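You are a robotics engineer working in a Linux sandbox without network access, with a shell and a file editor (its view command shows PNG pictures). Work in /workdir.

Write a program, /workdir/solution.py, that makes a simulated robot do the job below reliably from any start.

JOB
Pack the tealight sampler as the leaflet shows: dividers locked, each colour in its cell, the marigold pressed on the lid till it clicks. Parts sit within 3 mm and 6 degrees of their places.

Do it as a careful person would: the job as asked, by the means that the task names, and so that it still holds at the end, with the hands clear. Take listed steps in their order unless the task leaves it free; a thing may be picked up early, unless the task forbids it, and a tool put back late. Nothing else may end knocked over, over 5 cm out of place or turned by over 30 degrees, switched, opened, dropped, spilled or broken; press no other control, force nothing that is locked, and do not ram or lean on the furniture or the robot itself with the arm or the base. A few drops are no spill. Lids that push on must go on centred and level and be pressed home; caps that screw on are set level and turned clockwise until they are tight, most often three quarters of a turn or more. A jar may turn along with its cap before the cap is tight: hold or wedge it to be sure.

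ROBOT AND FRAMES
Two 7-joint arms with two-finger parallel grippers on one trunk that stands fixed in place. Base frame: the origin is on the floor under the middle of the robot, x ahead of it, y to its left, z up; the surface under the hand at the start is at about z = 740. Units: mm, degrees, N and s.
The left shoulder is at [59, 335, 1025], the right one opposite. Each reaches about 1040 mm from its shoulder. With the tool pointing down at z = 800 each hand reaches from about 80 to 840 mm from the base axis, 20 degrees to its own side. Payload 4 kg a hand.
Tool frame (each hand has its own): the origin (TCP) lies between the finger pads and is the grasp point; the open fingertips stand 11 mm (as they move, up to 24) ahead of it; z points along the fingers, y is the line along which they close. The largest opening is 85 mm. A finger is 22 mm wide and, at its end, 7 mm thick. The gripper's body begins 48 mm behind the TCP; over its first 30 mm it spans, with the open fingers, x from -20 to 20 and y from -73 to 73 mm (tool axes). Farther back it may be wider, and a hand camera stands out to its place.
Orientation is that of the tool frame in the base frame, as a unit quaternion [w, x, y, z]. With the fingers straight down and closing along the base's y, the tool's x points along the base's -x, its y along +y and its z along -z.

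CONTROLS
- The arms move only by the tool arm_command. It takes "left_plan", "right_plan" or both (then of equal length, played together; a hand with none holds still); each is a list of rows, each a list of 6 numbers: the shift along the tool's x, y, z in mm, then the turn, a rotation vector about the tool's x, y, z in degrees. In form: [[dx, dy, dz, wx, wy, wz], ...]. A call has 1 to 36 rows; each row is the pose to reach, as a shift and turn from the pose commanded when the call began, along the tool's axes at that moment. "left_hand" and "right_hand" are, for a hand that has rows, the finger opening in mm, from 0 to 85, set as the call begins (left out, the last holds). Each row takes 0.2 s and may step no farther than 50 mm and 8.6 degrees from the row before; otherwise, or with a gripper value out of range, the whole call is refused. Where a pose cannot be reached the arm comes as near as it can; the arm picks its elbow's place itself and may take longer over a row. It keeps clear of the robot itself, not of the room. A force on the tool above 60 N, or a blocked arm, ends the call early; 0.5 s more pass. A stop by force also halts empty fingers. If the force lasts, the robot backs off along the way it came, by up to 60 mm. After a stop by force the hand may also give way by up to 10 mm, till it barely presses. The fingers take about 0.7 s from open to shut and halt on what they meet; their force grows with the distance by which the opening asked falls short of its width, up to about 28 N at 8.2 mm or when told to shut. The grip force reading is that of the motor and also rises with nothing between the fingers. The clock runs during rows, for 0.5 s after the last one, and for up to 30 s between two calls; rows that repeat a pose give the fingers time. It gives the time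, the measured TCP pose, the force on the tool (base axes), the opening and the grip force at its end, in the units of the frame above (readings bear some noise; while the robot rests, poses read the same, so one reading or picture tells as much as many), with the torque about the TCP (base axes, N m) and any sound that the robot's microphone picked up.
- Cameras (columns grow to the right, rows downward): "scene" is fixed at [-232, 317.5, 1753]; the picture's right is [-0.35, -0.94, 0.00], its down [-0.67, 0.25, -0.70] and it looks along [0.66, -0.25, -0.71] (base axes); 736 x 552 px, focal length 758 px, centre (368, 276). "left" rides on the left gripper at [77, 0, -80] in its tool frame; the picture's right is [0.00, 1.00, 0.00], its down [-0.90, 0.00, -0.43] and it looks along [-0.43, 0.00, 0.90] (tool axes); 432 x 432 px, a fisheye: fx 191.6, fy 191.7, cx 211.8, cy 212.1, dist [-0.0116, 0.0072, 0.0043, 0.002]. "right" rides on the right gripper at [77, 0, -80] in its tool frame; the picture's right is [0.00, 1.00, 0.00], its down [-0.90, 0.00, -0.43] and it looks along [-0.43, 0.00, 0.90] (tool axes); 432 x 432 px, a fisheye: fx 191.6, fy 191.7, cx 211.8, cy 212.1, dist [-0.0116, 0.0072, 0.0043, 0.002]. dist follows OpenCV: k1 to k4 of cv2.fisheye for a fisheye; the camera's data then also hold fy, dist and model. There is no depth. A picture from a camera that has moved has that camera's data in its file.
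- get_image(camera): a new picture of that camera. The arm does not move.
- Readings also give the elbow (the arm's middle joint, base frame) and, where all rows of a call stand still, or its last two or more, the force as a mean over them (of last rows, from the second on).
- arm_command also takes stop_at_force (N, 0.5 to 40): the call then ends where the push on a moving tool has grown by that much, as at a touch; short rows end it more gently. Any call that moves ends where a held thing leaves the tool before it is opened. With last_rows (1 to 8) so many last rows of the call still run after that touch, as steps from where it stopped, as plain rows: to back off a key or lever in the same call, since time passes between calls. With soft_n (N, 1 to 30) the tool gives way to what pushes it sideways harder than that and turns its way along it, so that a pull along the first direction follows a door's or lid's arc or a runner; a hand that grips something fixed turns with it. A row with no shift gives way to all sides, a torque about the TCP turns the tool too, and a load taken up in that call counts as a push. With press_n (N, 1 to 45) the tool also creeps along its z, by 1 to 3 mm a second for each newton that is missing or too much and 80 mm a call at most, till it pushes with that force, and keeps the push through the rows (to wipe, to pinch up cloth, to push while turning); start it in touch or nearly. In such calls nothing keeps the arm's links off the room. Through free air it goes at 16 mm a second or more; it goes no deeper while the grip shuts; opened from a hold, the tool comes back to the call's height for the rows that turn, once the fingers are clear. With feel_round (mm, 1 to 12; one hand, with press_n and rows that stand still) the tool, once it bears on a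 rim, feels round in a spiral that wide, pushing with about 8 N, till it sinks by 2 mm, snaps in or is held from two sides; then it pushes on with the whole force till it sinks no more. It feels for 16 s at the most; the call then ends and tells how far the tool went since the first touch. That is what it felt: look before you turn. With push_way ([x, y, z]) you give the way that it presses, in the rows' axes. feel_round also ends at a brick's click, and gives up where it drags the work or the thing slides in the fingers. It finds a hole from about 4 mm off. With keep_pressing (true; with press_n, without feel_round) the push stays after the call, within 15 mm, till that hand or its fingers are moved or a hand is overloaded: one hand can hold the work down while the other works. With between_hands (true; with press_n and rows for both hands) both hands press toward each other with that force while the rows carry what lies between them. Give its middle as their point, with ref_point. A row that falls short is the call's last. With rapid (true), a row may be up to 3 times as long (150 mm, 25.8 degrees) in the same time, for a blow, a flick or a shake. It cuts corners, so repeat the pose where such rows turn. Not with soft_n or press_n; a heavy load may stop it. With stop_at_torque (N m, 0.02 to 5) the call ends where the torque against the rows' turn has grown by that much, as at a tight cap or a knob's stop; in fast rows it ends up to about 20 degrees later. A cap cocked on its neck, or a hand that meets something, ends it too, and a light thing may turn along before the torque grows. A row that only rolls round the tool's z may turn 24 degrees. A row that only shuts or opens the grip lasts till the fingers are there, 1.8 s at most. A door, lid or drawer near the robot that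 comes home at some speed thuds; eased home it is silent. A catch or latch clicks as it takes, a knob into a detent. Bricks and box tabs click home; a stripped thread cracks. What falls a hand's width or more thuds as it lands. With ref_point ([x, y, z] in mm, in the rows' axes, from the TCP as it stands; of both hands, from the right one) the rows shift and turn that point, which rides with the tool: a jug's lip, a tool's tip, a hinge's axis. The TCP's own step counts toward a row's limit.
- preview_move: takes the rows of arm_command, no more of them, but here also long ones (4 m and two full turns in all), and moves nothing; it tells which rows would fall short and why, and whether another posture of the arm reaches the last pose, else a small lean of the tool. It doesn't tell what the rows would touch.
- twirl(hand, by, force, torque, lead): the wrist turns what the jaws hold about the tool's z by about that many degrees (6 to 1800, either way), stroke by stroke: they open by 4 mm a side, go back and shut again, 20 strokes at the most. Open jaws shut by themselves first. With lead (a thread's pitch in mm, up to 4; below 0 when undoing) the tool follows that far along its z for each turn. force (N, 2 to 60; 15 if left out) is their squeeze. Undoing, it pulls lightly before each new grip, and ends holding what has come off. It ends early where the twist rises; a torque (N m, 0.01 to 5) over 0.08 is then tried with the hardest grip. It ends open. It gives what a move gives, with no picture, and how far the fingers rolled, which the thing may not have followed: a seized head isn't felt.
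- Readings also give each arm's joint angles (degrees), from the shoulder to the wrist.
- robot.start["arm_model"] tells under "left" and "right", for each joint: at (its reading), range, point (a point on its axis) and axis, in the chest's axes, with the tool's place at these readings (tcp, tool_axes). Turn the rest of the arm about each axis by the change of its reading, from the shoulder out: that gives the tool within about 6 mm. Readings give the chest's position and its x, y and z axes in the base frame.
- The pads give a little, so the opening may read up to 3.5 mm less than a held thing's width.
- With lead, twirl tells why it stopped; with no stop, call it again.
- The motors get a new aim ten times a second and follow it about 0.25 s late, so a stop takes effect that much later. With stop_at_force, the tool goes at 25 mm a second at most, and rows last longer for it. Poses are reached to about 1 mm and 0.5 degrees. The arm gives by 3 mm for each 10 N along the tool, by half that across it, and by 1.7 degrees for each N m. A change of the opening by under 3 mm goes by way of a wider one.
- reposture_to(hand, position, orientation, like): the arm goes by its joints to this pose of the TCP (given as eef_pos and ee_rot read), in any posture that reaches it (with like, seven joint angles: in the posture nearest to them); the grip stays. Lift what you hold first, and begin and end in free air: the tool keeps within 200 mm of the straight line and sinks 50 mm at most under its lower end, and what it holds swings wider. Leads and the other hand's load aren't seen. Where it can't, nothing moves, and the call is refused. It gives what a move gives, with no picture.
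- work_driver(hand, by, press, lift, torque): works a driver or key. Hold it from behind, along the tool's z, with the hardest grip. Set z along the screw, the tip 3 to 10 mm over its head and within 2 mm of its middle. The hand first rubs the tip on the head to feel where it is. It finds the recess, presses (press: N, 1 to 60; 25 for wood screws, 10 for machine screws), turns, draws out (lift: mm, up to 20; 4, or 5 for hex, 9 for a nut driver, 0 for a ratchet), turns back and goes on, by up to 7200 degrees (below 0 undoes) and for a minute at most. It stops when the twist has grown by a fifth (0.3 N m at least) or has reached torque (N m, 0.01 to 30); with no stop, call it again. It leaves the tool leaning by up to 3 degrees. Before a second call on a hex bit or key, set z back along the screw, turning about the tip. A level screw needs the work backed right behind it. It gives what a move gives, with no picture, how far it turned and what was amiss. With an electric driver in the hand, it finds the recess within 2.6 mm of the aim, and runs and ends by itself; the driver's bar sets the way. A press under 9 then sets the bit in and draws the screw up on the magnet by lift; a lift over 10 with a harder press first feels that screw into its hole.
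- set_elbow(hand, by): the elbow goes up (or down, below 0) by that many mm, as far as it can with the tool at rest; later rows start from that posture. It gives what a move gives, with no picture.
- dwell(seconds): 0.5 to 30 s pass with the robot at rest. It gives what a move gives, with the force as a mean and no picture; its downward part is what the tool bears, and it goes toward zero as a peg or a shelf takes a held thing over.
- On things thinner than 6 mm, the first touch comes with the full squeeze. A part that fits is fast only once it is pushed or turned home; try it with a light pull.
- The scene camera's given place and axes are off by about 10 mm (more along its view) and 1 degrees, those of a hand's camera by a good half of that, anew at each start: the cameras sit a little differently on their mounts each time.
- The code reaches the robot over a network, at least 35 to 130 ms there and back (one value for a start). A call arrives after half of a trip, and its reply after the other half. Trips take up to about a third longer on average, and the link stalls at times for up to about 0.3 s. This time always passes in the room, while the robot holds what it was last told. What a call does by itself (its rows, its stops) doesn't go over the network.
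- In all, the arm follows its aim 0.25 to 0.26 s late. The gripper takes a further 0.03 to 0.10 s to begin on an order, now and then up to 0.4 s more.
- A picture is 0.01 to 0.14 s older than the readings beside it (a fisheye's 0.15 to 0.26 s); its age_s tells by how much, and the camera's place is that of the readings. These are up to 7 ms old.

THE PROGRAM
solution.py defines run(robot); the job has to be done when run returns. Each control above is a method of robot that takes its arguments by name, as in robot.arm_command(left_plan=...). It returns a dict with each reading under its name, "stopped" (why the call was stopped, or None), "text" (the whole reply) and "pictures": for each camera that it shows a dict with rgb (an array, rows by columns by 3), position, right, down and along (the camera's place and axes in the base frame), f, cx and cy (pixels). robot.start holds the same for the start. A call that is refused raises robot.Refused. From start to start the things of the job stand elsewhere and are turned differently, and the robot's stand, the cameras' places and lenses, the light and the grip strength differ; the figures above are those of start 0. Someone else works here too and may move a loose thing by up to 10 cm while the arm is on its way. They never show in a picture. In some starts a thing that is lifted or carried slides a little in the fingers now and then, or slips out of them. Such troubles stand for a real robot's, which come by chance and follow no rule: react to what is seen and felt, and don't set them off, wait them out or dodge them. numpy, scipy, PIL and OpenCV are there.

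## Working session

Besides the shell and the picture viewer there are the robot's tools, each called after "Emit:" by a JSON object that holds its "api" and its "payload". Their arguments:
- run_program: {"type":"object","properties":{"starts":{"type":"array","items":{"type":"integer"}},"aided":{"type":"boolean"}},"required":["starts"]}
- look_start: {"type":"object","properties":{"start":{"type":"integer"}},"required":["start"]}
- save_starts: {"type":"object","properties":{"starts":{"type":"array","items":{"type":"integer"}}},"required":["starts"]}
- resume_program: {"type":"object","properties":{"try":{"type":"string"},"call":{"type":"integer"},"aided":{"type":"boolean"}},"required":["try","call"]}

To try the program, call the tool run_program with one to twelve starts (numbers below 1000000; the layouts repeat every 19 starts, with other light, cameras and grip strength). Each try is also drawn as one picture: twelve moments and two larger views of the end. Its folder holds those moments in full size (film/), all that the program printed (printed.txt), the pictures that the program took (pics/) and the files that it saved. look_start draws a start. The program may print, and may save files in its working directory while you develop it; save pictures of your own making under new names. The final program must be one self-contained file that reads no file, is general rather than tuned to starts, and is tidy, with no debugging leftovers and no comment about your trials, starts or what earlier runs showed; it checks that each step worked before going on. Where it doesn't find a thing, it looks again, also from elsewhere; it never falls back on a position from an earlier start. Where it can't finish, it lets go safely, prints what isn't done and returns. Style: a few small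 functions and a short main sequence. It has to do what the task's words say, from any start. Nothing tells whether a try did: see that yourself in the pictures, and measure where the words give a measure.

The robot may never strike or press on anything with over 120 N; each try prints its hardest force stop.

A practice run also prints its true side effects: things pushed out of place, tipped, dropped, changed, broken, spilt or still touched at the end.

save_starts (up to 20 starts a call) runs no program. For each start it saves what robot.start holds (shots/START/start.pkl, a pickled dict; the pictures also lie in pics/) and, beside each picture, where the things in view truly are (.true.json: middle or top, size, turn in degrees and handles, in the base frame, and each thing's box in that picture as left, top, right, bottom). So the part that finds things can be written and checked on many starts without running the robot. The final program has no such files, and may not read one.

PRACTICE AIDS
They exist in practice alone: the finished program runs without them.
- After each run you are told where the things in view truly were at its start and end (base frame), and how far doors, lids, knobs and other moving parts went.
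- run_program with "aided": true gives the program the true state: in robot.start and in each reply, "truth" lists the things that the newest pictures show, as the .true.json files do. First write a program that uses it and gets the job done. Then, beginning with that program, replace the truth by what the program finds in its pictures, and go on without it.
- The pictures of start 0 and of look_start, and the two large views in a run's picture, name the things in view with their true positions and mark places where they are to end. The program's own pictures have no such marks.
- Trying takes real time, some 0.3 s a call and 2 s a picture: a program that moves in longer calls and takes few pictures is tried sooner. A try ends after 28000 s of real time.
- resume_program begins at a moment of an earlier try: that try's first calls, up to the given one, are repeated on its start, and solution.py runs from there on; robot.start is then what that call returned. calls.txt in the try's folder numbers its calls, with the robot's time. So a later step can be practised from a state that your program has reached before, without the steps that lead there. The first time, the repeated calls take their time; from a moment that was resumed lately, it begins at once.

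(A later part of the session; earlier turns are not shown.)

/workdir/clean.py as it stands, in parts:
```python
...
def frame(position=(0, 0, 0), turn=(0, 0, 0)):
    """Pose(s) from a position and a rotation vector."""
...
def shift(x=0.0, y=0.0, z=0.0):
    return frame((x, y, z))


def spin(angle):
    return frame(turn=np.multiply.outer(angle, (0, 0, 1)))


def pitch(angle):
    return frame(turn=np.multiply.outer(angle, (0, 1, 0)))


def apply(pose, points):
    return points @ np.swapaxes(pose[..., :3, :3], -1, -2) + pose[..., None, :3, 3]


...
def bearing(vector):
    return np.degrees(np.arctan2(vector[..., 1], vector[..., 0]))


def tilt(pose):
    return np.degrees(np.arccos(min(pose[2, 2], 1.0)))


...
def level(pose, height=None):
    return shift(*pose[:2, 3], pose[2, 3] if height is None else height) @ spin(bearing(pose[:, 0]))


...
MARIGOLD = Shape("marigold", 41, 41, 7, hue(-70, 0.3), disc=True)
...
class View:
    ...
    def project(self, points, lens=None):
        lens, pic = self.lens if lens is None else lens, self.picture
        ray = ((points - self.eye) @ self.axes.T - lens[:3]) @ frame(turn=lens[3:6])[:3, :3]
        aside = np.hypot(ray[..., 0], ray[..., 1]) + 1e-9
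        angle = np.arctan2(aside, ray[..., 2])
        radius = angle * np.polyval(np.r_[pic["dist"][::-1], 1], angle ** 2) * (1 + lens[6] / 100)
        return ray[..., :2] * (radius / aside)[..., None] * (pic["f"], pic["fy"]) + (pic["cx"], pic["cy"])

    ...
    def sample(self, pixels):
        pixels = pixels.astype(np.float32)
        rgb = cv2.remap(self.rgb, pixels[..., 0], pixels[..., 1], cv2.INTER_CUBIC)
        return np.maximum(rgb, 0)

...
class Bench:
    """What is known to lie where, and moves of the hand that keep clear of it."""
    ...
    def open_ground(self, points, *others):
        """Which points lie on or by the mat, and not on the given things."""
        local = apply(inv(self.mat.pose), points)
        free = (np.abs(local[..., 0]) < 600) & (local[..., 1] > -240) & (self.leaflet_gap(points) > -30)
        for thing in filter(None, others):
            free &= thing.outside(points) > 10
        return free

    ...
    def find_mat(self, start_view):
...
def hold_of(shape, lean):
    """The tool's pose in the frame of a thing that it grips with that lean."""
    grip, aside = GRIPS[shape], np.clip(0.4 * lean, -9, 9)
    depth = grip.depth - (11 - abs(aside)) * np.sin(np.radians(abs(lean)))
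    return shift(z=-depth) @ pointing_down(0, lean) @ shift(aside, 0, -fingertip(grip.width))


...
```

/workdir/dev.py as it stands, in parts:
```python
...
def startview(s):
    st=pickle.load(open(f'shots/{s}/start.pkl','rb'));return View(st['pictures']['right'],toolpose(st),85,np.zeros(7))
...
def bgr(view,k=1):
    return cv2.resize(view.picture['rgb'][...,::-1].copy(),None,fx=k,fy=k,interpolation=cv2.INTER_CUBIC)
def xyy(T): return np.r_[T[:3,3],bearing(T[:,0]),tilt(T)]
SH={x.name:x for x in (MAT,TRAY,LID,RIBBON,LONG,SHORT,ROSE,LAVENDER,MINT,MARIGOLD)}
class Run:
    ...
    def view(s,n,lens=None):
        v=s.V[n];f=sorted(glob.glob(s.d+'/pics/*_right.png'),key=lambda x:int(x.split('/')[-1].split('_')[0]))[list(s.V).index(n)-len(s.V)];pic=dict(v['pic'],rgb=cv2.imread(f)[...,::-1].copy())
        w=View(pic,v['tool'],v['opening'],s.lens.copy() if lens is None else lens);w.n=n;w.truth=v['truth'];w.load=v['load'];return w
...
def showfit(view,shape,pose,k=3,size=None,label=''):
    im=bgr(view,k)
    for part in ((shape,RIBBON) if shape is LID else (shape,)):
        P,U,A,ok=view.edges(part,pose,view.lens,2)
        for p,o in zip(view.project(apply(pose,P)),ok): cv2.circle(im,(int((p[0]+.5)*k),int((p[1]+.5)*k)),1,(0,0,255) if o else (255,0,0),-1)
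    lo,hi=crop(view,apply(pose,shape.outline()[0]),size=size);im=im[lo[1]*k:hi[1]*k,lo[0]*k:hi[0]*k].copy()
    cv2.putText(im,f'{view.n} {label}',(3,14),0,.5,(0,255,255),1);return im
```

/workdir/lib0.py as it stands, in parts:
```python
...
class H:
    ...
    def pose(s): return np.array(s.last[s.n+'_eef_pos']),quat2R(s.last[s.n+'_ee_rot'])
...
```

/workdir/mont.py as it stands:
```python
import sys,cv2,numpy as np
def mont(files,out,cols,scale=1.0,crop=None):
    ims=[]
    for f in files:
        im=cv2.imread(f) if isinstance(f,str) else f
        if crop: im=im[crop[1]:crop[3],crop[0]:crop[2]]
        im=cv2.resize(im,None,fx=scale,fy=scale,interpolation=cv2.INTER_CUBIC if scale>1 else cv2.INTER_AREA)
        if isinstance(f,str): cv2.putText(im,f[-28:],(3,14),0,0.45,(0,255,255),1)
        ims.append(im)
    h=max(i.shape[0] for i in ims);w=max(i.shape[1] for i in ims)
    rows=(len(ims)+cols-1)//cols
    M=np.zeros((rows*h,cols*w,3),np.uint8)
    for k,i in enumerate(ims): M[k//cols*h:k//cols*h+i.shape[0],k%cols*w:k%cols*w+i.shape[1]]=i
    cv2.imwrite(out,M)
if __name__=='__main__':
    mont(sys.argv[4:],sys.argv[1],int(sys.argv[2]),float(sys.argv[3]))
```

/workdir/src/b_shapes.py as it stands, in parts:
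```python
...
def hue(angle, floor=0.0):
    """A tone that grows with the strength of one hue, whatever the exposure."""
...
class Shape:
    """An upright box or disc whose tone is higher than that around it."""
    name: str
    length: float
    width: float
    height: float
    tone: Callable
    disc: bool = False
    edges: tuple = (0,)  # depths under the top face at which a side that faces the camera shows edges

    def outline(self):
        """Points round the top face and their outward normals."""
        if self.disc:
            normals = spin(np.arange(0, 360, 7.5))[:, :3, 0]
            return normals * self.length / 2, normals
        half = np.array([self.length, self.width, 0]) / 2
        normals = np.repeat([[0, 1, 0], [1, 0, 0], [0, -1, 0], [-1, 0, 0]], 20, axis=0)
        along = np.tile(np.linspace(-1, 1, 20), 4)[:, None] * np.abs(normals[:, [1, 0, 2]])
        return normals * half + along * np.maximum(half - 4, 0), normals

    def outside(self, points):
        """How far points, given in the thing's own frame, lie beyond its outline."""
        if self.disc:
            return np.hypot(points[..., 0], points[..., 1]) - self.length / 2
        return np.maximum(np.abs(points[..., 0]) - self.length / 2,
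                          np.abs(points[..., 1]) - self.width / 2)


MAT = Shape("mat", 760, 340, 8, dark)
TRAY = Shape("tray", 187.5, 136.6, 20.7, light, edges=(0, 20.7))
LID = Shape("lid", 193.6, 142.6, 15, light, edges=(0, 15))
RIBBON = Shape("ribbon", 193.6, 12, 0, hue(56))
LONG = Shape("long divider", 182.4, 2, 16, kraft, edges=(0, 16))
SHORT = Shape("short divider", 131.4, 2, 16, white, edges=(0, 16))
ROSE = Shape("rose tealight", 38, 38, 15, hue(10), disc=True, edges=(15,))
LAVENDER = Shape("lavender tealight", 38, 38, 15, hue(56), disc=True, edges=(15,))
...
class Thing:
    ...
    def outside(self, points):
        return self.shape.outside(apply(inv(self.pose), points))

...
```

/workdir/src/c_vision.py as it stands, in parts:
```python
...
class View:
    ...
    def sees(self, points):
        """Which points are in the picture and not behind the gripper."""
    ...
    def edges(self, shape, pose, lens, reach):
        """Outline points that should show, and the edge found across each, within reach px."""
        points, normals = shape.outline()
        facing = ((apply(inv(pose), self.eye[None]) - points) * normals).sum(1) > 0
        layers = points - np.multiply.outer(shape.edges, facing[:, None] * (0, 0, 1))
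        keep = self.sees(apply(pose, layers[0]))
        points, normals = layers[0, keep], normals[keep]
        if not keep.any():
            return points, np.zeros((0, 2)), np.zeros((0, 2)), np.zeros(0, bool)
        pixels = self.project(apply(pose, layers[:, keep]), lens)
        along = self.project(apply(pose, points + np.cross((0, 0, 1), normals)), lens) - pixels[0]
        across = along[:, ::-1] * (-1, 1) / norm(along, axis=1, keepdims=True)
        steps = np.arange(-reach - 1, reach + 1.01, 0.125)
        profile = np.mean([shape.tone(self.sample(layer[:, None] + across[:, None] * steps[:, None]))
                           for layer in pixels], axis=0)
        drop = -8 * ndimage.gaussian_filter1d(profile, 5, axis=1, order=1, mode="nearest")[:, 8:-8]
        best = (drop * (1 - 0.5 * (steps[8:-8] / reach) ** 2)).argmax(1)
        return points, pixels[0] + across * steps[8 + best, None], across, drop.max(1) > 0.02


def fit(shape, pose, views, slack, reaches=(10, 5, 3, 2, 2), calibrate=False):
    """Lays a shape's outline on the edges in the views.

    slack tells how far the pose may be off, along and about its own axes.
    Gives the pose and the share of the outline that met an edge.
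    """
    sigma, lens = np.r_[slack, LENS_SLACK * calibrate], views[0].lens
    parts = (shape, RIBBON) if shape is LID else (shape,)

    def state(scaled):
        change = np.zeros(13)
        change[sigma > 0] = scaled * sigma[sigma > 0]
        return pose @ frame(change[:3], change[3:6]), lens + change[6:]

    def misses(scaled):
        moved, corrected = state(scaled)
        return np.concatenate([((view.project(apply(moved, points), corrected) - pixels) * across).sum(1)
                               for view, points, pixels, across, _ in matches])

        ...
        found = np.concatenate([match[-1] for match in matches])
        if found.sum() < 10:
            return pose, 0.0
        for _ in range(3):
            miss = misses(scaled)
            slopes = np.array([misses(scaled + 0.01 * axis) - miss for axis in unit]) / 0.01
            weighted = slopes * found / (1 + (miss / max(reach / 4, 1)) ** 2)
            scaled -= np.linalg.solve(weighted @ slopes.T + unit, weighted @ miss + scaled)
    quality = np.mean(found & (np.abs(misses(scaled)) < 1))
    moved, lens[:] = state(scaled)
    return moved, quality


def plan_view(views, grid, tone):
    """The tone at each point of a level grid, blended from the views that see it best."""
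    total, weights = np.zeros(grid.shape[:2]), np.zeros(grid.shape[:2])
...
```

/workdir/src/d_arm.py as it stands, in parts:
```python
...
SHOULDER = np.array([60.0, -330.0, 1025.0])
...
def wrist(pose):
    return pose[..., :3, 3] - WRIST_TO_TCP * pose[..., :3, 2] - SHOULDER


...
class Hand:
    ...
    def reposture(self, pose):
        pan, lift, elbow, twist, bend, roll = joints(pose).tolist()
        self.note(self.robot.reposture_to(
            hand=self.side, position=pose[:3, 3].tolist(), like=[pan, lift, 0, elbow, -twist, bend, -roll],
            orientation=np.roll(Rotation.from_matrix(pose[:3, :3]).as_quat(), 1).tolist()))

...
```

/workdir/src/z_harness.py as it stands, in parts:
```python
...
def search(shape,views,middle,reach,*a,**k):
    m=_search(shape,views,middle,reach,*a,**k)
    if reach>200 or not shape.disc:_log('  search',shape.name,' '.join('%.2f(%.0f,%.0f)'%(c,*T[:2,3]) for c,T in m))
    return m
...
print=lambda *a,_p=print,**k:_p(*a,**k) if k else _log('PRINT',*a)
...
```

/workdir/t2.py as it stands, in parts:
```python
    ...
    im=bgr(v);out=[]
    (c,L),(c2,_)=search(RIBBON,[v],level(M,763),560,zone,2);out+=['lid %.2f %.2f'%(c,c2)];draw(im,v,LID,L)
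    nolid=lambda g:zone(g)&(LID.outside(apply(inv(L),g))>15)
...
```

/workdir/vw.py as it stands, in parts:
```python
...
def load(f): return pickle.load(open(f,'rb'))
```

View /workdir/m.png

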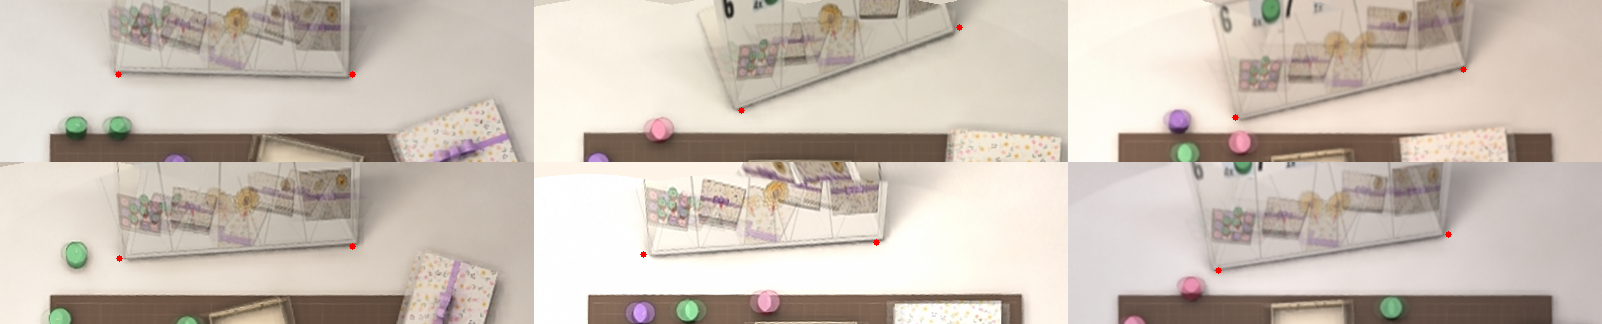

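```bash
cd /workdir && python3 - <<'E'
p='src/b_shapes.py';s=open(p).read()
s=s.replace('MAT = Shape("mat", 760, 340, 8, dark)','MAT = Shape("mat", 780, 358, 8, dark)\nLEAFLET = Shape("leaflet", 420, 5, 0, dark)')
s=s.replace("""shows edges
""","""shows edges
    detail: "Shape" = None  # a further outline that lies in the same frame
    near_side: bool = False  # only the side that faces the camera shows an edge
""")
s=s.replace("""LID = Shape("lid", 193.6, 142.6, 15, light, edges=(0, 15))
RIBBON = Shape("ribbon", 193.6, 12, 0, hue(56))
""","""RIBBON = Shape("ribbon", 193.6, 12, 0, hue(56))
LID = Shape("lid", 193.6, 142.6, 15, light, edges=(0, 15), detail=RIBBON)
""")
s=s.replace('ROSE = Shape(','WAX = Shape("wax", 38, 38, 15, light, disc=True, near_side=True)\nROSE = Shape(',1)
s=s.replace("disc=True, edges=(15,))","disc=True, edges=(15,), detail=WAX)")
open(p,'w').write(s)
p='src/c_vision.py';s=open(p).read()
s=s.replace("keep = self.sees(apply(pose, layers[0]))","keep = self.sees(apply(pose, layers[0])) & (facing | (not shape.near_side))")
s=s.replace("parts = (shape, RIBBON) if shape is LID else (shape,)","parts = [shape, shape.detail] if shape.detail else [shape]")
s=s.replace("""    quality = np.mean(found & (np.abs(misses(scaled)) < 1))
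    moved, lens[:] = state(scaled)
    return moved, quality""","""    moved, lens[:] = state(scaled)
    tolerance = np.concatenate([np.full(len(points), max(1, 200 / norm(view.eye - moved[:3, 3])))
                                for view, points, *_ in matches])
    merit = found * np.clip(1.5 - np.abs(misses(scaled)) / tolerance, 0, 1)
    shares = np.split(merit, np.cumsum([len(match[1]) for match in matches])[len(parts) - 1:-1:len(parts)])
    return moved, min(share.mean() for share in shares if len(share))""")
open(p,'w').write(s)
E
sed -i 's/for part in ((shape,RIBBON) if shape is LID else (shape,)):/for part in filter(None,(shape,shape.detail)):/' dev.py
cat > t8.py <<'E'
from dev import *
cases=[]
for name in ('016_start11','018_start1','018_start5','018_start9','018_start12'):
    R=Run(name);f=[f for f in R.fits if f['who']=='survey'][0]
    b=Bench.__new__(Bench);b.mat=Thing(MAT,fit(MAT,f['out'],[R.view(n) for n in f['views']],(10,10,0,0,0,3))[0])
    for f in R.fits:
        if f['who']=='measure' and 'tealight' in f['shape'] and len(f['views'])==2:
            vs=[R.view(n) for n in f['views']];c=f['out'][:3,3]
            L=[t for t in vs[1].truth if t['name']==f['shape'] and norm(t['centre']-c)<20]
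            cases.append((name[4:],f['views'],SH[f['shape']],vs,f['out'],L[0] if L else None,b))
def lies(b,shape,pose):
    local=(inv(b.mat.pose)@pose)[:3,3]
    past=np.abs(local[:2])-(MAT.length/2,MAT.width/2);k=past.argmax()
    out=bearing(b.mat.pose[:,k]*np.sign(local[k]))
    return [level(pose,763),level(pose,755)]+[shift(*pose[:2,3],761)@spin(out)@pitch(a) for a in (14,26)]
for name,ns,sh,vs,p,t,b in cases:
    res=[]
    for k in (1,2):
        r=[fit(sh,q,vs[:k],(5,5,5,12,12,0)) for q in lies(b,sh,p)]
        T,q=max(r,key=lambda x:x[1]);c=(T@shift(z=-7.5))[:3,3]
        res.append('q%.2f t%4.1f e%s'%(q,tilt(T),(c-t['centre']).round(1) if t else '-'))
    if not t or t['tilt']>0 or tilt(T)>2.5 or q<0.8: print(name,ns[0],sh.name[:4],'true',t and t['tilt'],'out %.0f'%b.mat.outside(c[None])[0],*res,sep=' | ')
print(len(cases))
E
time python3 t8.py
```

```text
start11 | 160 | rose | true | 0 | out -25 | q0.97 t 4.7 e[0.3 0.2 1.8] | q0.97 t 4.2 e[-0.  -0.1  3.8]
start11 | 206 | rose | true | 15 | out 6 | q0.96 t13.5 e[ 1.5  1.2 -2. ] | q0.91 t16.8 e[0.5 0.7 1.6]
start11 | 226 | rose | true | None | out 9 | q0.98 t17.0 e- | q0.96 t12.3 e-
start1 | 132 | rose | true | 20 | out 0 | q0.99 t17.7 e[-1.2  0.   0.8] | q0.90 t16.5 e[-1.1 -0.1  1.3]
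start1 | 209 | lave | true | None | out -134 | q1.00 t 3.6 e- | q0.86 t 0.5 e-
start5 | 167 | rose | true | None | out -21 | q0.98 t 8.9 e- | q0.97 t 2.1 e-
start5 | 315 | rose | true | None | out 7 | q1.00 t 3.1 e- | q0.04 t22.5 e-
start5 | 355 | lave | true | 17 | out 3 | q0.94 t14.0 e[-1.5 -0.  -4.2] | q0.75 t15.1 e[-0.1 -0.4  2.2]
start5 | 374 | lave | true | 17 | out 3 | q0.93 t14.3 e[-1.7  0.1 -3.9] | q0.80 t14.5 e[-0.4 -0.1  1.9]
start5 | 393 | lave | true | 17 | out 4 | q0.95 t13.4 e[-1.9 -0.2 -4.2] | q0.81 t14.6 e[-0.5 -0.4  1.6]
start5 | 401 | lave | true | 17 | out 4 | q0.95 t13.4 e[-2.2 -0.1 -4.8] | q0.82 t14.6 e[-0.6 -0.3  1.3]
start5 | 420 | lave | true | 17 | out 4 | q0.71 t 1.1 e[ -5.4  -0.6 -11.3] | q0.81 t14.6 e[-0.5 -0.5  1.7]
start5 | 439 | lave | true | 17 | out 3 | q0.93 t14.3 e[-1.5 -0.2 -3.2] | q0.80 t14.7 e[-0.4 -0.1  1.9]
start5 | 447 | lave | true | 17 | out 4 | q0.94 t13.1 e[-2.2 -0.1 -4.1] | q0.82 t14.6 e[-0.5 -0.3  2. ]
start5 | 466 | lave | true | 17 | out 4 | q0.91 t13.8 e[-1.8  0.1 -4.4] | q0.80 t14.8 e[-0.5 -0.1  1.5]
start5 | 485 | lave | true | 17 | out 4 | q0.93 t14.1 e[-2.  -0.5 -4. ] | q0.84 t14.9 e[-0.9 -0.4  1. ]
start5 | 493 | mint | true | 0 | out -61 | q1.00 t 2.7 e[ 0.2 -0.3  1.6] | q0.78 t 1.0 e[-0.1 -0.1  2.1]
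start9 | 158 | rose | true | 0 | out -19 | q1.00 t 2.3 e[-0.8 -1.2  5.7] | q0.98 t11.6 e[-0.2 -0.9  3.4]
start9 | 203 | rose | true | None | out 0 | q1.00 t 4.4 e- | q0.97 t26.4 e-
start9 | 223 | rose | true | None | out 11 | q0.97 t 9.8 e- | q0.95 t10.2 e-
start9 | 276 | lave | true | None | out -21 | q1.00 t 2.7 e- | q0.74 t 2.8 e-
start9 | 299 | lave | true | 0 | out -97 | q1.00 t 4.8 e[-0.2 -0.3  3. ] | q0.80 t12.1 e[-0.3 -1.1  1.6]
start9 | 366 | mint | true | 0 | out -34 | q1.00 t 3.6 e[-0.3 -0.7  2.2] | q0.77 t10.9 e[-0.6 -0.7  1.5]
start9 | 389 | mint | true | 0 | out -78 | q1.00 t 3.2 e[ 0.4 -0.5  1.6] | q0.77 t 1.7 e[ 0.1 -0.7  1.9]
start9 | 412 | mint | true | 0 | out -54 | q1.00 t 1.8 e[-0.  -0.2  2.4] | q0.77 t 2.3 e[-0.1 -0.2  2.6]
start9 | 435 | mint | true | 26 | out 0 | q0.91 t17.1 e[-0.1  0.8 -5.4] | q0.78 t25.7 e[-0.3  0.1 -0.5]
start9 | 459 | mint | true | 0 | out -140 | q1.00 t 5.2 e[-0.   0.1  1.7] | q0.75 t 2.0 e[-0.1 -0.3  1.6]
start12 | 188 | rose | true | 20 | out 10 | q0.97 t19.1 e[ 1.4 -0.  -1. ] | q0.96 t19.9 e[1.  0.3 0.4]
start12 | 234 | rose | true | None | out -30 | q1.00 t 4.6 e- | q0.84 t 0.6 e-
start12 | 303 | lave | true | 19 | out 9 | q1.00 t13.9 e[0.1 1.  2. ] | q0.91 t17.1 e[-0.   0.2  0.7]
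start12 | 324 | lave | true | None | out -34 | q1.00 t 0.7 e- | q0.03 t16.5 e-
start12 | 344 | lave | true | None | out -52 | q1.00 t 4.0 e- | q0.90 t 0.4 e-
start12 | 390 | mint | true | 0 | out -27 | q1.00 t 2.4 e[ 0.2 -0.3  2.3] | q0.97 t 8.4 e[ 0.1 -1.   1.2]
50
real	1m1.603s
user	0m57.078s
sys	0m0.911s
```

```bash
cd /workdir && cat t3.py | head -40; ls *.pkl *.json 2>/dev/null
```

```text
from dev import *
class R: pass
T=shift(500,-300,800)@pointing_down(30,20);print(joints(T),abs(tool_pose(joints(T)[None])[0]-T).max())
for s in range(19):
    r=R();r.start=pickle.load(open(f'shots/{s}/start.pkl','rb'));b=Bench(r);b.find_mat(startview(s))
    tr=truth(s);t=[t for t in tr if 'tray' in t['name']][0];b.tray=Thing(TRAY,shift(*t['centre'][:2],769)@spin(t['yaw']))
    b.hand.pose=shift(450,-300,900)@pointing_down(0)
    names={x.name:x for x in GRIPS}
    b.loose=[Thing(names[t['name']],shift(*t['centre'][:2],t['centre'][2]+8)@spin(t['yaw'])) for t in tr if 'tray' not in t['name']]
    out=[];t0=time.time()
    for th in b.loose:
        sh=th.shape;o=[]
        for g in (SLOTS[sh] if sh in SLOTS else [c for w,c in CELLS if w is sh][:1]):
            try: o.append('%.0f'%np.degrees(np.arcsin(plan_grasp(b,th,b.tray.pose@g)[1][2,0])))
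            except Trouble: o.append('X')
        out.append('/'.join(o))
    print(s,' '.join(out),'%.1fs'%(time.time()-t0))
```

```bash
cd /workdir && cat > t6.py <<'E'
from dev import *
class R: pass
out={};ims=[]
for s in range(19):
    r=R();r.start=pickle.load(open(f'shots/{s}/start.pkl','rb'));b=Bench(r);v=startview(s);b.find_mat(v)
    b.leaflet_gap=lambda p:(200-apply(inv(b.mat.pose),p)[...,1])
    (c,L),=search(RIBBON,[v],level(b.mat.pose,762),600,lambda p:b.open_ground(p))
    (c2,M),=search(MARIGOLD,[v],level(b.mat.pose,752),680,lambda p:b.open_ground(p,Thing(LID,L)))
    out[s]=(b.mat.pose,L,M)
    d=L[:3,3]-SHOULDER;rel=(bearing(L[:,0])-bearing(d)+90)%180-90
    opts=[]
    for le in range(0,65,5):
      for ro in range(-30,35,5):
        for sk in range(-40,45,5):
          T=L@spin(np.array([0,180]))@shift(z=10)@spin(sk)@frame(turn=(ro,0,0))@shift(z=-10)@hold_of(LID,le)
          if norm(wrist(T),axis=-1).min()<722: opts.append((le,ro,sk))
      if norm(d[:2])<700: break
    best=min(opts,key=lambda o:(o[0]/40)**2+(o[1]/15)**2+(o[2]/8)**2) if opts else None
    nos=min([o for o in opts if o[1]==0],key=lambda o:(o[0]/40)**2+(o[2]/8)**2,default=None)
    print(s,'lid %.2f'%c,xyy(inv(b.mat.pose)@L)[[0,1,3]].round(),'r %.0f rel %.0f'%(norm(d[:2]),rel),best,nos,'| mari %.2f'%c2,(inv(b.mat.pose)@M)[:2,3].round(),'r %.0f'%norm((M[:3,3]-SHOULDER)[:2]))
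pickle.dump(out,open('layouts.pkl','wb'))
R=Run('018_start9');ims=[cv2.resize(bgr(R.view(n))[y:y+130,x:x+130],(520,520),interpolation=cv2.INTER_CUBIC) for n,x,y in((482,150,90),)]
R=Run('018_start12');fs=[f for f in R.fits if f['shape']=='lid']
for f in fs[1:3]:
    v=R.view(f['views'][-1]);u=v.project(f['out'][None,:3,3]+(0,0,10))[0].astype(int);ims.append(cv2.resize(bgr(v)[u[1]-90:u[1]+60,u[0]-75:u[0]+75],(520,520),interpolation=cv2.INTER_CUBIC))
mont(ims,'m.png',3)
E
python3 t6.py; grep -a -A16 "PICK lid" runs/018_start12/log.txt | cut -c1-150
```

```text
0 lid 0.07 [-328.  133. -147.] r 731 rel -62 (10, 0, 0) (10, 0, 0) | mari 0.21 [ 136. -173.] r 585
1 lid 0.29 [ 341.  123. -158.] r 660 rel -24 (0, 0, 0) (0, 0, 0) | mari 0.12 [451. -33.] r 653
2 lid 0.24 [368.  97. 177.] r 657 rel -45 (0, 0, 0) (0, 0, 0) | mari 0.18 [379. -62.] r 572
3 lid 0.18 [ 229.   91. -174.] r 592 rel -49 (0, 0, 0) (0, 0, 0) | mari 0.13 [387. -94.] r 582
4 lid 0.18 [ 264.   69. -180.] r 608 rel -59 (0, 0, 0) (0, 0, 0) | mari 0.14 [415. -93.] r 586
5 lid 0.10 [-195. -186.  180.] r 173 rel 65 (0, 0, 0) (0, 0, 0) | mari 0.20 [111.  43.] r 452
6 lid 0.20 [ 257.   78. -179.] r 533 rel -52 (0, 0, 0) (0, 0, 0) | mari 0.18 [368. -97.] r 502
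7 lid 0.11 [-387.  -93.   99.] r 577 rel -7 (0, 0, 0) (0, 0, 0) | mari 0.00 [-80. -87.] r 579
8 lid 0.10 [-199.  -49.  116.] r 631 rel 24 (0, 0, 0) (0, 0, 0) | mari 0.17 [  32. -167.] r 554
9 lid 0.12 [ 177.   84. -179.] r 800 rel -57 (25, 5, 0) (35, 0, 0) | mari 0.11 [399. -48.] r 847
10 lid 0.26 [346. 122. 137.] r 527 rel 50 (0, 0, 0) (0, 0, 0) | mari 0.13 [538.  -5.] r 454
11 lid 0.08 [-167.   70.  129.] r 673 rel 48 (0, 0, 0) (0, 0, 0) | mari 0.00 [ 82. -91.] r 615
12 lid 0.25 [377.   4.  90.] r 603 rel 48 (0, 0, 0) (0, 0, 0) | mari 0.14 [102. -49.] r 390
13 lid 0.16 [ 374.   53. -107.] r 627 rel 33 (0, 0, 0) (0, 0, 0) | mari 0.04 [ 402. -148.] r 550
14 lid 0.20 [ 254.   77. -179.] r 570 rel -49 (0, 0, 0) (0, 0, 0) | mari 0.08 [509. -29.] r 704
15 lid 0.25 [ 278.   79. -174.] r 625 rel -44 (0, 0, 0) (0, 0, 0) | mari 0.16 [ 319. -163.] r 504
16 lid 0.10 [217.  88. 180.] r 840 rel -54 (30, 10, 0) (45, 0, 5) | mari 0.09 [371. -64.] r 836
17 lid 0.10 [-273.   93.   81.] r 686 rel -9 (0, 0, 0) (0, 0, 0) | mari 0.05 [423. -74.] r 869
18 lid 0.11 [ 148.   78. -177.] r 551 rel -57 (0, 0, 0) (0, 0, 0) | mari 0.11 [ 367. -156.] r 551
 457  736 PICK lid
 457  736   plan lean 0 skew 0 span 631 effort 0.1
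 459  740   fit measure lid q0.91 [ 470 -792  763    1    7] d [-5.1  7.7  1.3  6.8  0.1  0.6]  
 459  740   plan lean 0 skew 0 span 653 effort 0.0
 461  744   fit measure lid q0.88 [ 471 -792  763    1    7] d [ 0.2 -0.1 -0.1 -0.2  0.2 -0.1]  
 465  749   touch 4 left -1.1  err [ 0.2  1.2  0.9 -0.1  0.  -0. ] gap 44.3 q [-50  54  42  77  30]
 469  754   fit measure_load lid q0.81 [ 470 -792  821    0    6] d [-0.2 -0.1 -0.  -0.  -0.3 -0.1]  
 474  764   touch 4 left -0.2 stopped err [-0.1 -0.2  0.2  0.2 -0.1 -0.2] gap 15.9 q [-46 102  45  50 -32]
 475  766   touch 15 left -0.3 stopped err [-0.  -0.4  0.3 -0.  -0.   0.1] gap 15.9 q [-46 102  45  50 -32]
 479  771   fit measure lid q0.91 [ 516 -356  770    3    0] d [-0.2  0.1 -0.2  0.2  0.   0.1]  
 483  776 PICK marigold
 483  776   plan lean 0 skew 0 span 401 effort 0.1
 485  778   fit measure marig q0.23 [ 412 -512  755    0    0] d [-1.3 -2.4]  
 485  778 TROUBLE the marigold is not where it was
 496  796   search rose tealight 0.02(323,89) 0.02(253,3) 0.02(269,-183) 0.02(255,-881) 0.01(273,-213) 0.01(277,-255)
 496  796   search lavender tealight 0.02(623,-351) 0.01(409,-361) 0.01(257,-199) 0.00(259,-41) 0.00(477,99) 0.00(497,33)
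 496  796   search mint tealight 0.00(429,-279) 0.00(625,-379) 0.00(409,-407) 0.00(623,-191) 0.00(371,-187) 0.00(439,-201)
```

View /workdir/m.png

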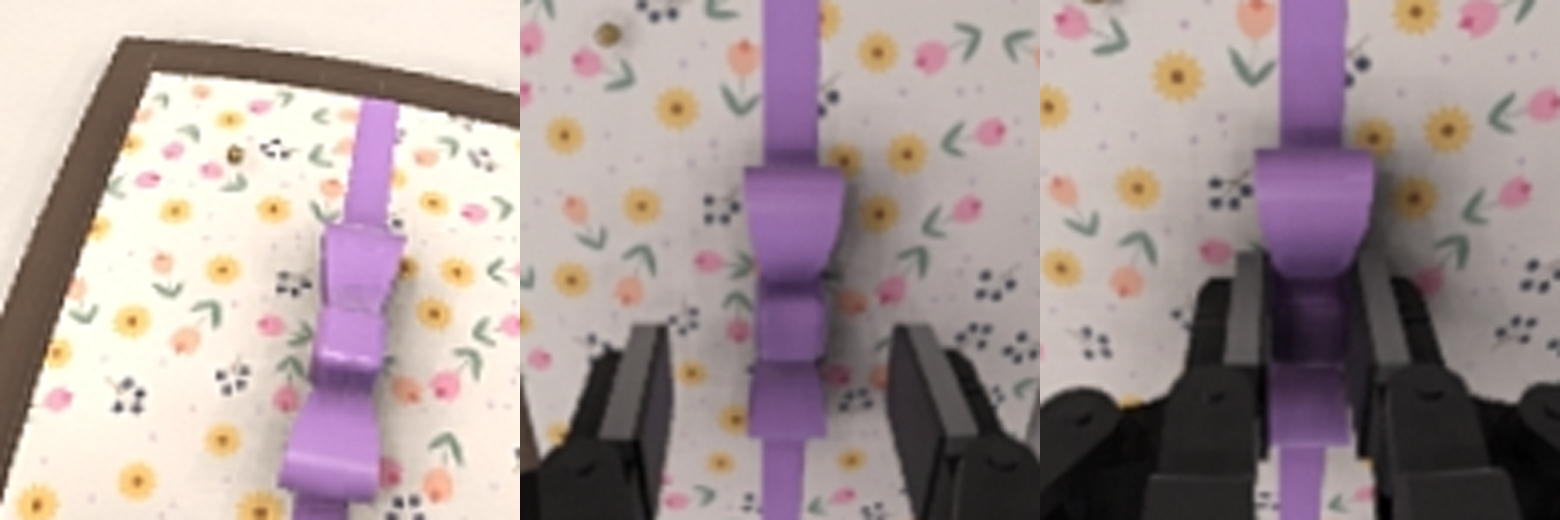

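```bash
cd /workdir && cat > t6.py <<'E'
from dev import *
class SV(View):
    def __init__(s,p): s.picture=p;s.eye=np.array(p['position'],float);s.axes=np.array([p['right'],p['down'],p['along']],float);s.rgb=p['rgb'].astype(np.float32);s.lens=np.zeros(7)
    def project(s,P,lens=None):
        r=(P-s.eye)@s.axes.T;return r[...,:2]/r[...,2:]*s.picture['f']+(s.picture['cx'],s.picture['cy'])
    def sees(s,P): u=s.project(P);return (u>0).all(-1)&(u<(736,552)).all(-1)
    @property
    def near(s): return s
out=pickle.load(open('layouts.pkl','rb'));ims=[]
for s in (0,7,8,9,11,16,17):
    st=pickle.load(open(f'shots/{s}/start.pkl','rb'));v=SV(st['pictures']['scene']);M0=shift(668,-100,748)@spin(-45)
    xs,ys=np.meshgrid(np.arange(50,650,2.),np.arange(330,-230,-2.))
    G=apply(M0,np.stack([xs,ys,0*xs+12],-1).reshape(-1,3)).reshape(*xs.shape,3)
    im=v.sample(v.project(G))[...,::-1].clip(0,255).astype(np.uint8).copy()
    for x in range(100,650,100): cv2.putText(im,str(x),((x-50)//2-12,10),0,.35,(255,0,0))
    for y in range(-200,330,100): cv2.putText(im,str(y),(0,(330-y)//2+4),0,.35,(255,0,0))
    cv2.putText(im,str(s),(270,270),0,.5,(0,0,255));ims.append(im)
mont(ims,'m.png',4)
E
python3 t6.py
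```

```text
(no output)
```

View /workdir/m.png

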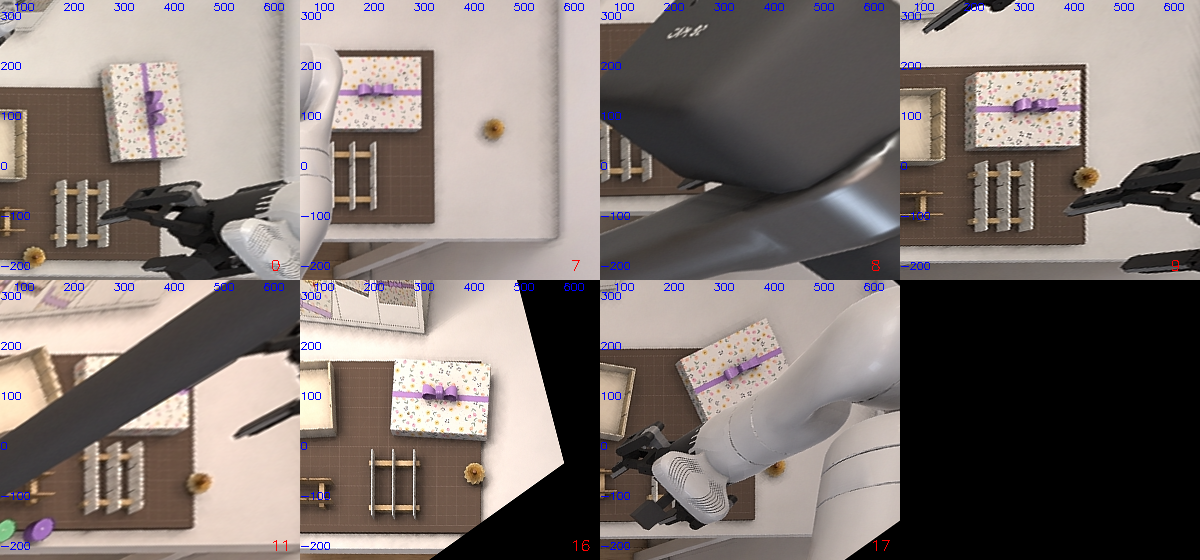

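```bash
cd /workdir && cat > t6.py <<'E'
from dev import *
M0=shift(668,-100,763)@spin(-45)
for s,(x,y,a) in {0:(350,110,95),7:(195,150,0),9:(265,95,0),11:(265,85,0),16:(320,95,-3),17:(335,145,22),99:(380,120,-15)}.items():
    L=M0@shift(x,y)@spin(a)
    d=L[:3,3]-SHOULDER;rel=(bearing(L[:,0])-bearing(d)+90)%180-90
    opts=[]
    for le in range(0,70,5):
      for ro in range(-30,35,5):
        for sk in range(-40,45,5):
          T=L@spin(np.array([0,180]))@shift(z=10)@spin(sk)@frame(turn=(ro,0,0))@shift(z=-10)@hold_of(LID,le)
          if norm(wrist(T),axis=-1).min()<728: opts.append((le,ro,sk))
    best=min(opts,key=lambda o:(o[0]/40)**2+(o[1]/15)**2+(o[2]/8)**2) if opts else None
    nos=min([o for o in opts if o[1]==0],key=lambda o:(o[0]/40)**2+(o[2]/8)**2,default=None)
    nor=min([o for o in opts if o[2]==0],key=lambda o:(o[0]/40)**2+(o[1]/8)**2,default=None)
    print(s,'r %.0f rel %.0f'%(norm(d[:2]),rel),best,nos,nor)
E
python3 t6.py
```

```text
0 r 935 rel 46 (50, -15, -5) (65, 0, -10) (45, -20, 0)
7 r 875 rel -58 (35, 15, 0) (55, 0, 10) (35, 15, 0)
9 r 870 rel -52 (40, 10, 0) (50, 0, 5) (50, 5, 0)
11 r 862 rel -52 (35, 10, 0) (45, 0, 5) (45, 5, 0)
16 r 904 rel -52 (40, 15, 5) (60, 0, 10) (50, 15, 0)
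17 r 952 rel -29 (55, 5, 0) (60, 0, 0) (60, 0, 0)
99 r 963 rel -63 (45, 30, 15) (60, 0, 35) None
```

```bash
cd /workdir && cat > t9.py <<'E'
from dev import *
from dataclasses import replace
cases=[]
for name in ('016_start11','018_start1','018_start5','018_start9','018_start12'):
    R=Run(name)
    for f in R.fits:
        if f['who']=='measure' and 'tealight' in f['shape'] and len(f['views'])==2:
            c=f['out'][:3,3];L=[t for t in R.V[f['views'][1]]['truth'] if t['name']==f['shape'] and norm(t['centre']-c)<20]
            if L and L[0]['tilt']==0: cases.append((SH[f['shape']],[R.view(n) for n in f['views']],f['out'],L[0]))
print(len(cases))
def hue2(angle,top):
    axes = spin(angle)[:2, :2]
    def tone(rgb):
        colour = np.log((rgb[..., ::2] + 10) / (rgb[..., 1:2] + 10)) @ axes
        return np.clip(colour[..., 0] - 1.3 * np.abs(colour[..., 1]), 0, top)
    return tone
A={'rose':10,'lave':56,'mint':-138}
for top in (0.4,0.8):
  for dh,hh,dw in ((38,15,38),(39,15,38),(40,15,38),(39,16,38),(39,15,37),(40,16,38)):
    E=[]
    for sh,vs,p,t in cases:
        s=replace(sh,length=dh,width=dh,edges=(hh,),tone=hue2(A[sh.name[:4]],top),detail=replace(WAX,length=dw))
        T,q=fit(s,level(p,t['centre'][2]+7.5-0.3),vs,(5,5,5,12,12,0));E.append([tilt(T),(T@shift(z=-7.5))[2,3]-t['centre'][2]+.3,q])
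    E=np.array(E);print(top,dh,hh,dw,'tilt rms %.1f max %.1f z %.1f±%.1f q %.2f min %.2f'%(np.sqrt((E[:,0]**2).mean()),E[:,0].max(),E[:,1].mean(),E[:,1].std(),E[:,2].mean(),E[:,2].min()))
ims=[]
for name,sel in (('018_start12',[485]),('018_start9',[482,10]),('016_start4',[10]),('018_start5',[6,8])):
    R=Run(name)
    for n in sel:
        v=R.view(n);b=level([f for f in R.fits if f['who']=='survey'][0]['out'],752)
        (c,M),=search(MARIGOLD,[v],b,620,lambda p:apply(inv(b),p)[...,1]<50)
        for d in (42,):
            s=replace(MARIGOLD,tone=kraft,length=d,width=d);T,q=fit(s,level(M,755),[v],(5,5,0,0,0,0));ims.append(cv2.resize(showfit(v,s,T,4,(80,80),'%.2f %.2f'%(c,q)),(260,260)))
mont(ims,'m.png',6)
E
time python3 t9.py
```

```text
26
0.4 38 15 38 tilt rms 2.7 max 10.0 z 2.3±0.8 q 0.86 min 0.74
0.4 39 15 38 tilt rms 2.6 max 6.3 z 1.2±0.8 q 0.82 min 0.68
0.4 40 15 38 tilt rms 3.8 max 8.3 z -0.0±1.0 q 0.75 min 0.62
0.4 39 16 38 tilt rms 3.0 max 6.6 z 1.2±0.8 q 0.79 min 0.66
0.4 39 15 37 tilt rms 2.6 max 6.8 z 0.9±0.8 q 0.83 min 0.70
0.4 40 16 38 tilt rms 4.0 max 8.3 z -0.0±1.0 q 0.74 min 0.63
0.8 38 15 38 tilt rms 2.4 max 6.6 z 1.8±0.7 q 0.86 min 0.73
0.8 39 15 38 tilt rms 3.3 max 8.5 z 0.6±0.7 q 0.80 min 0.67
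0.8 40 15 38 tilt rms 4.1 max 8.5 z -0.6±0.9 q 0.74 min 0.62
0.8 39 16 38 tilt rms 3.4 max 8.2 z 0.6±0.7 q 0.78 min 0.66
0.8 39 15 37 tilt rms 2.6 max 6.7 z 0.4±0.7 q 0.81 min 0.70
0.8 40 16 38 tilt rms 4.0 max 8.3 z -0.6±0.9 q 0.72 min 0.63
real	0m55.548s
user	0m50.180s
sys	0m1.322s
```

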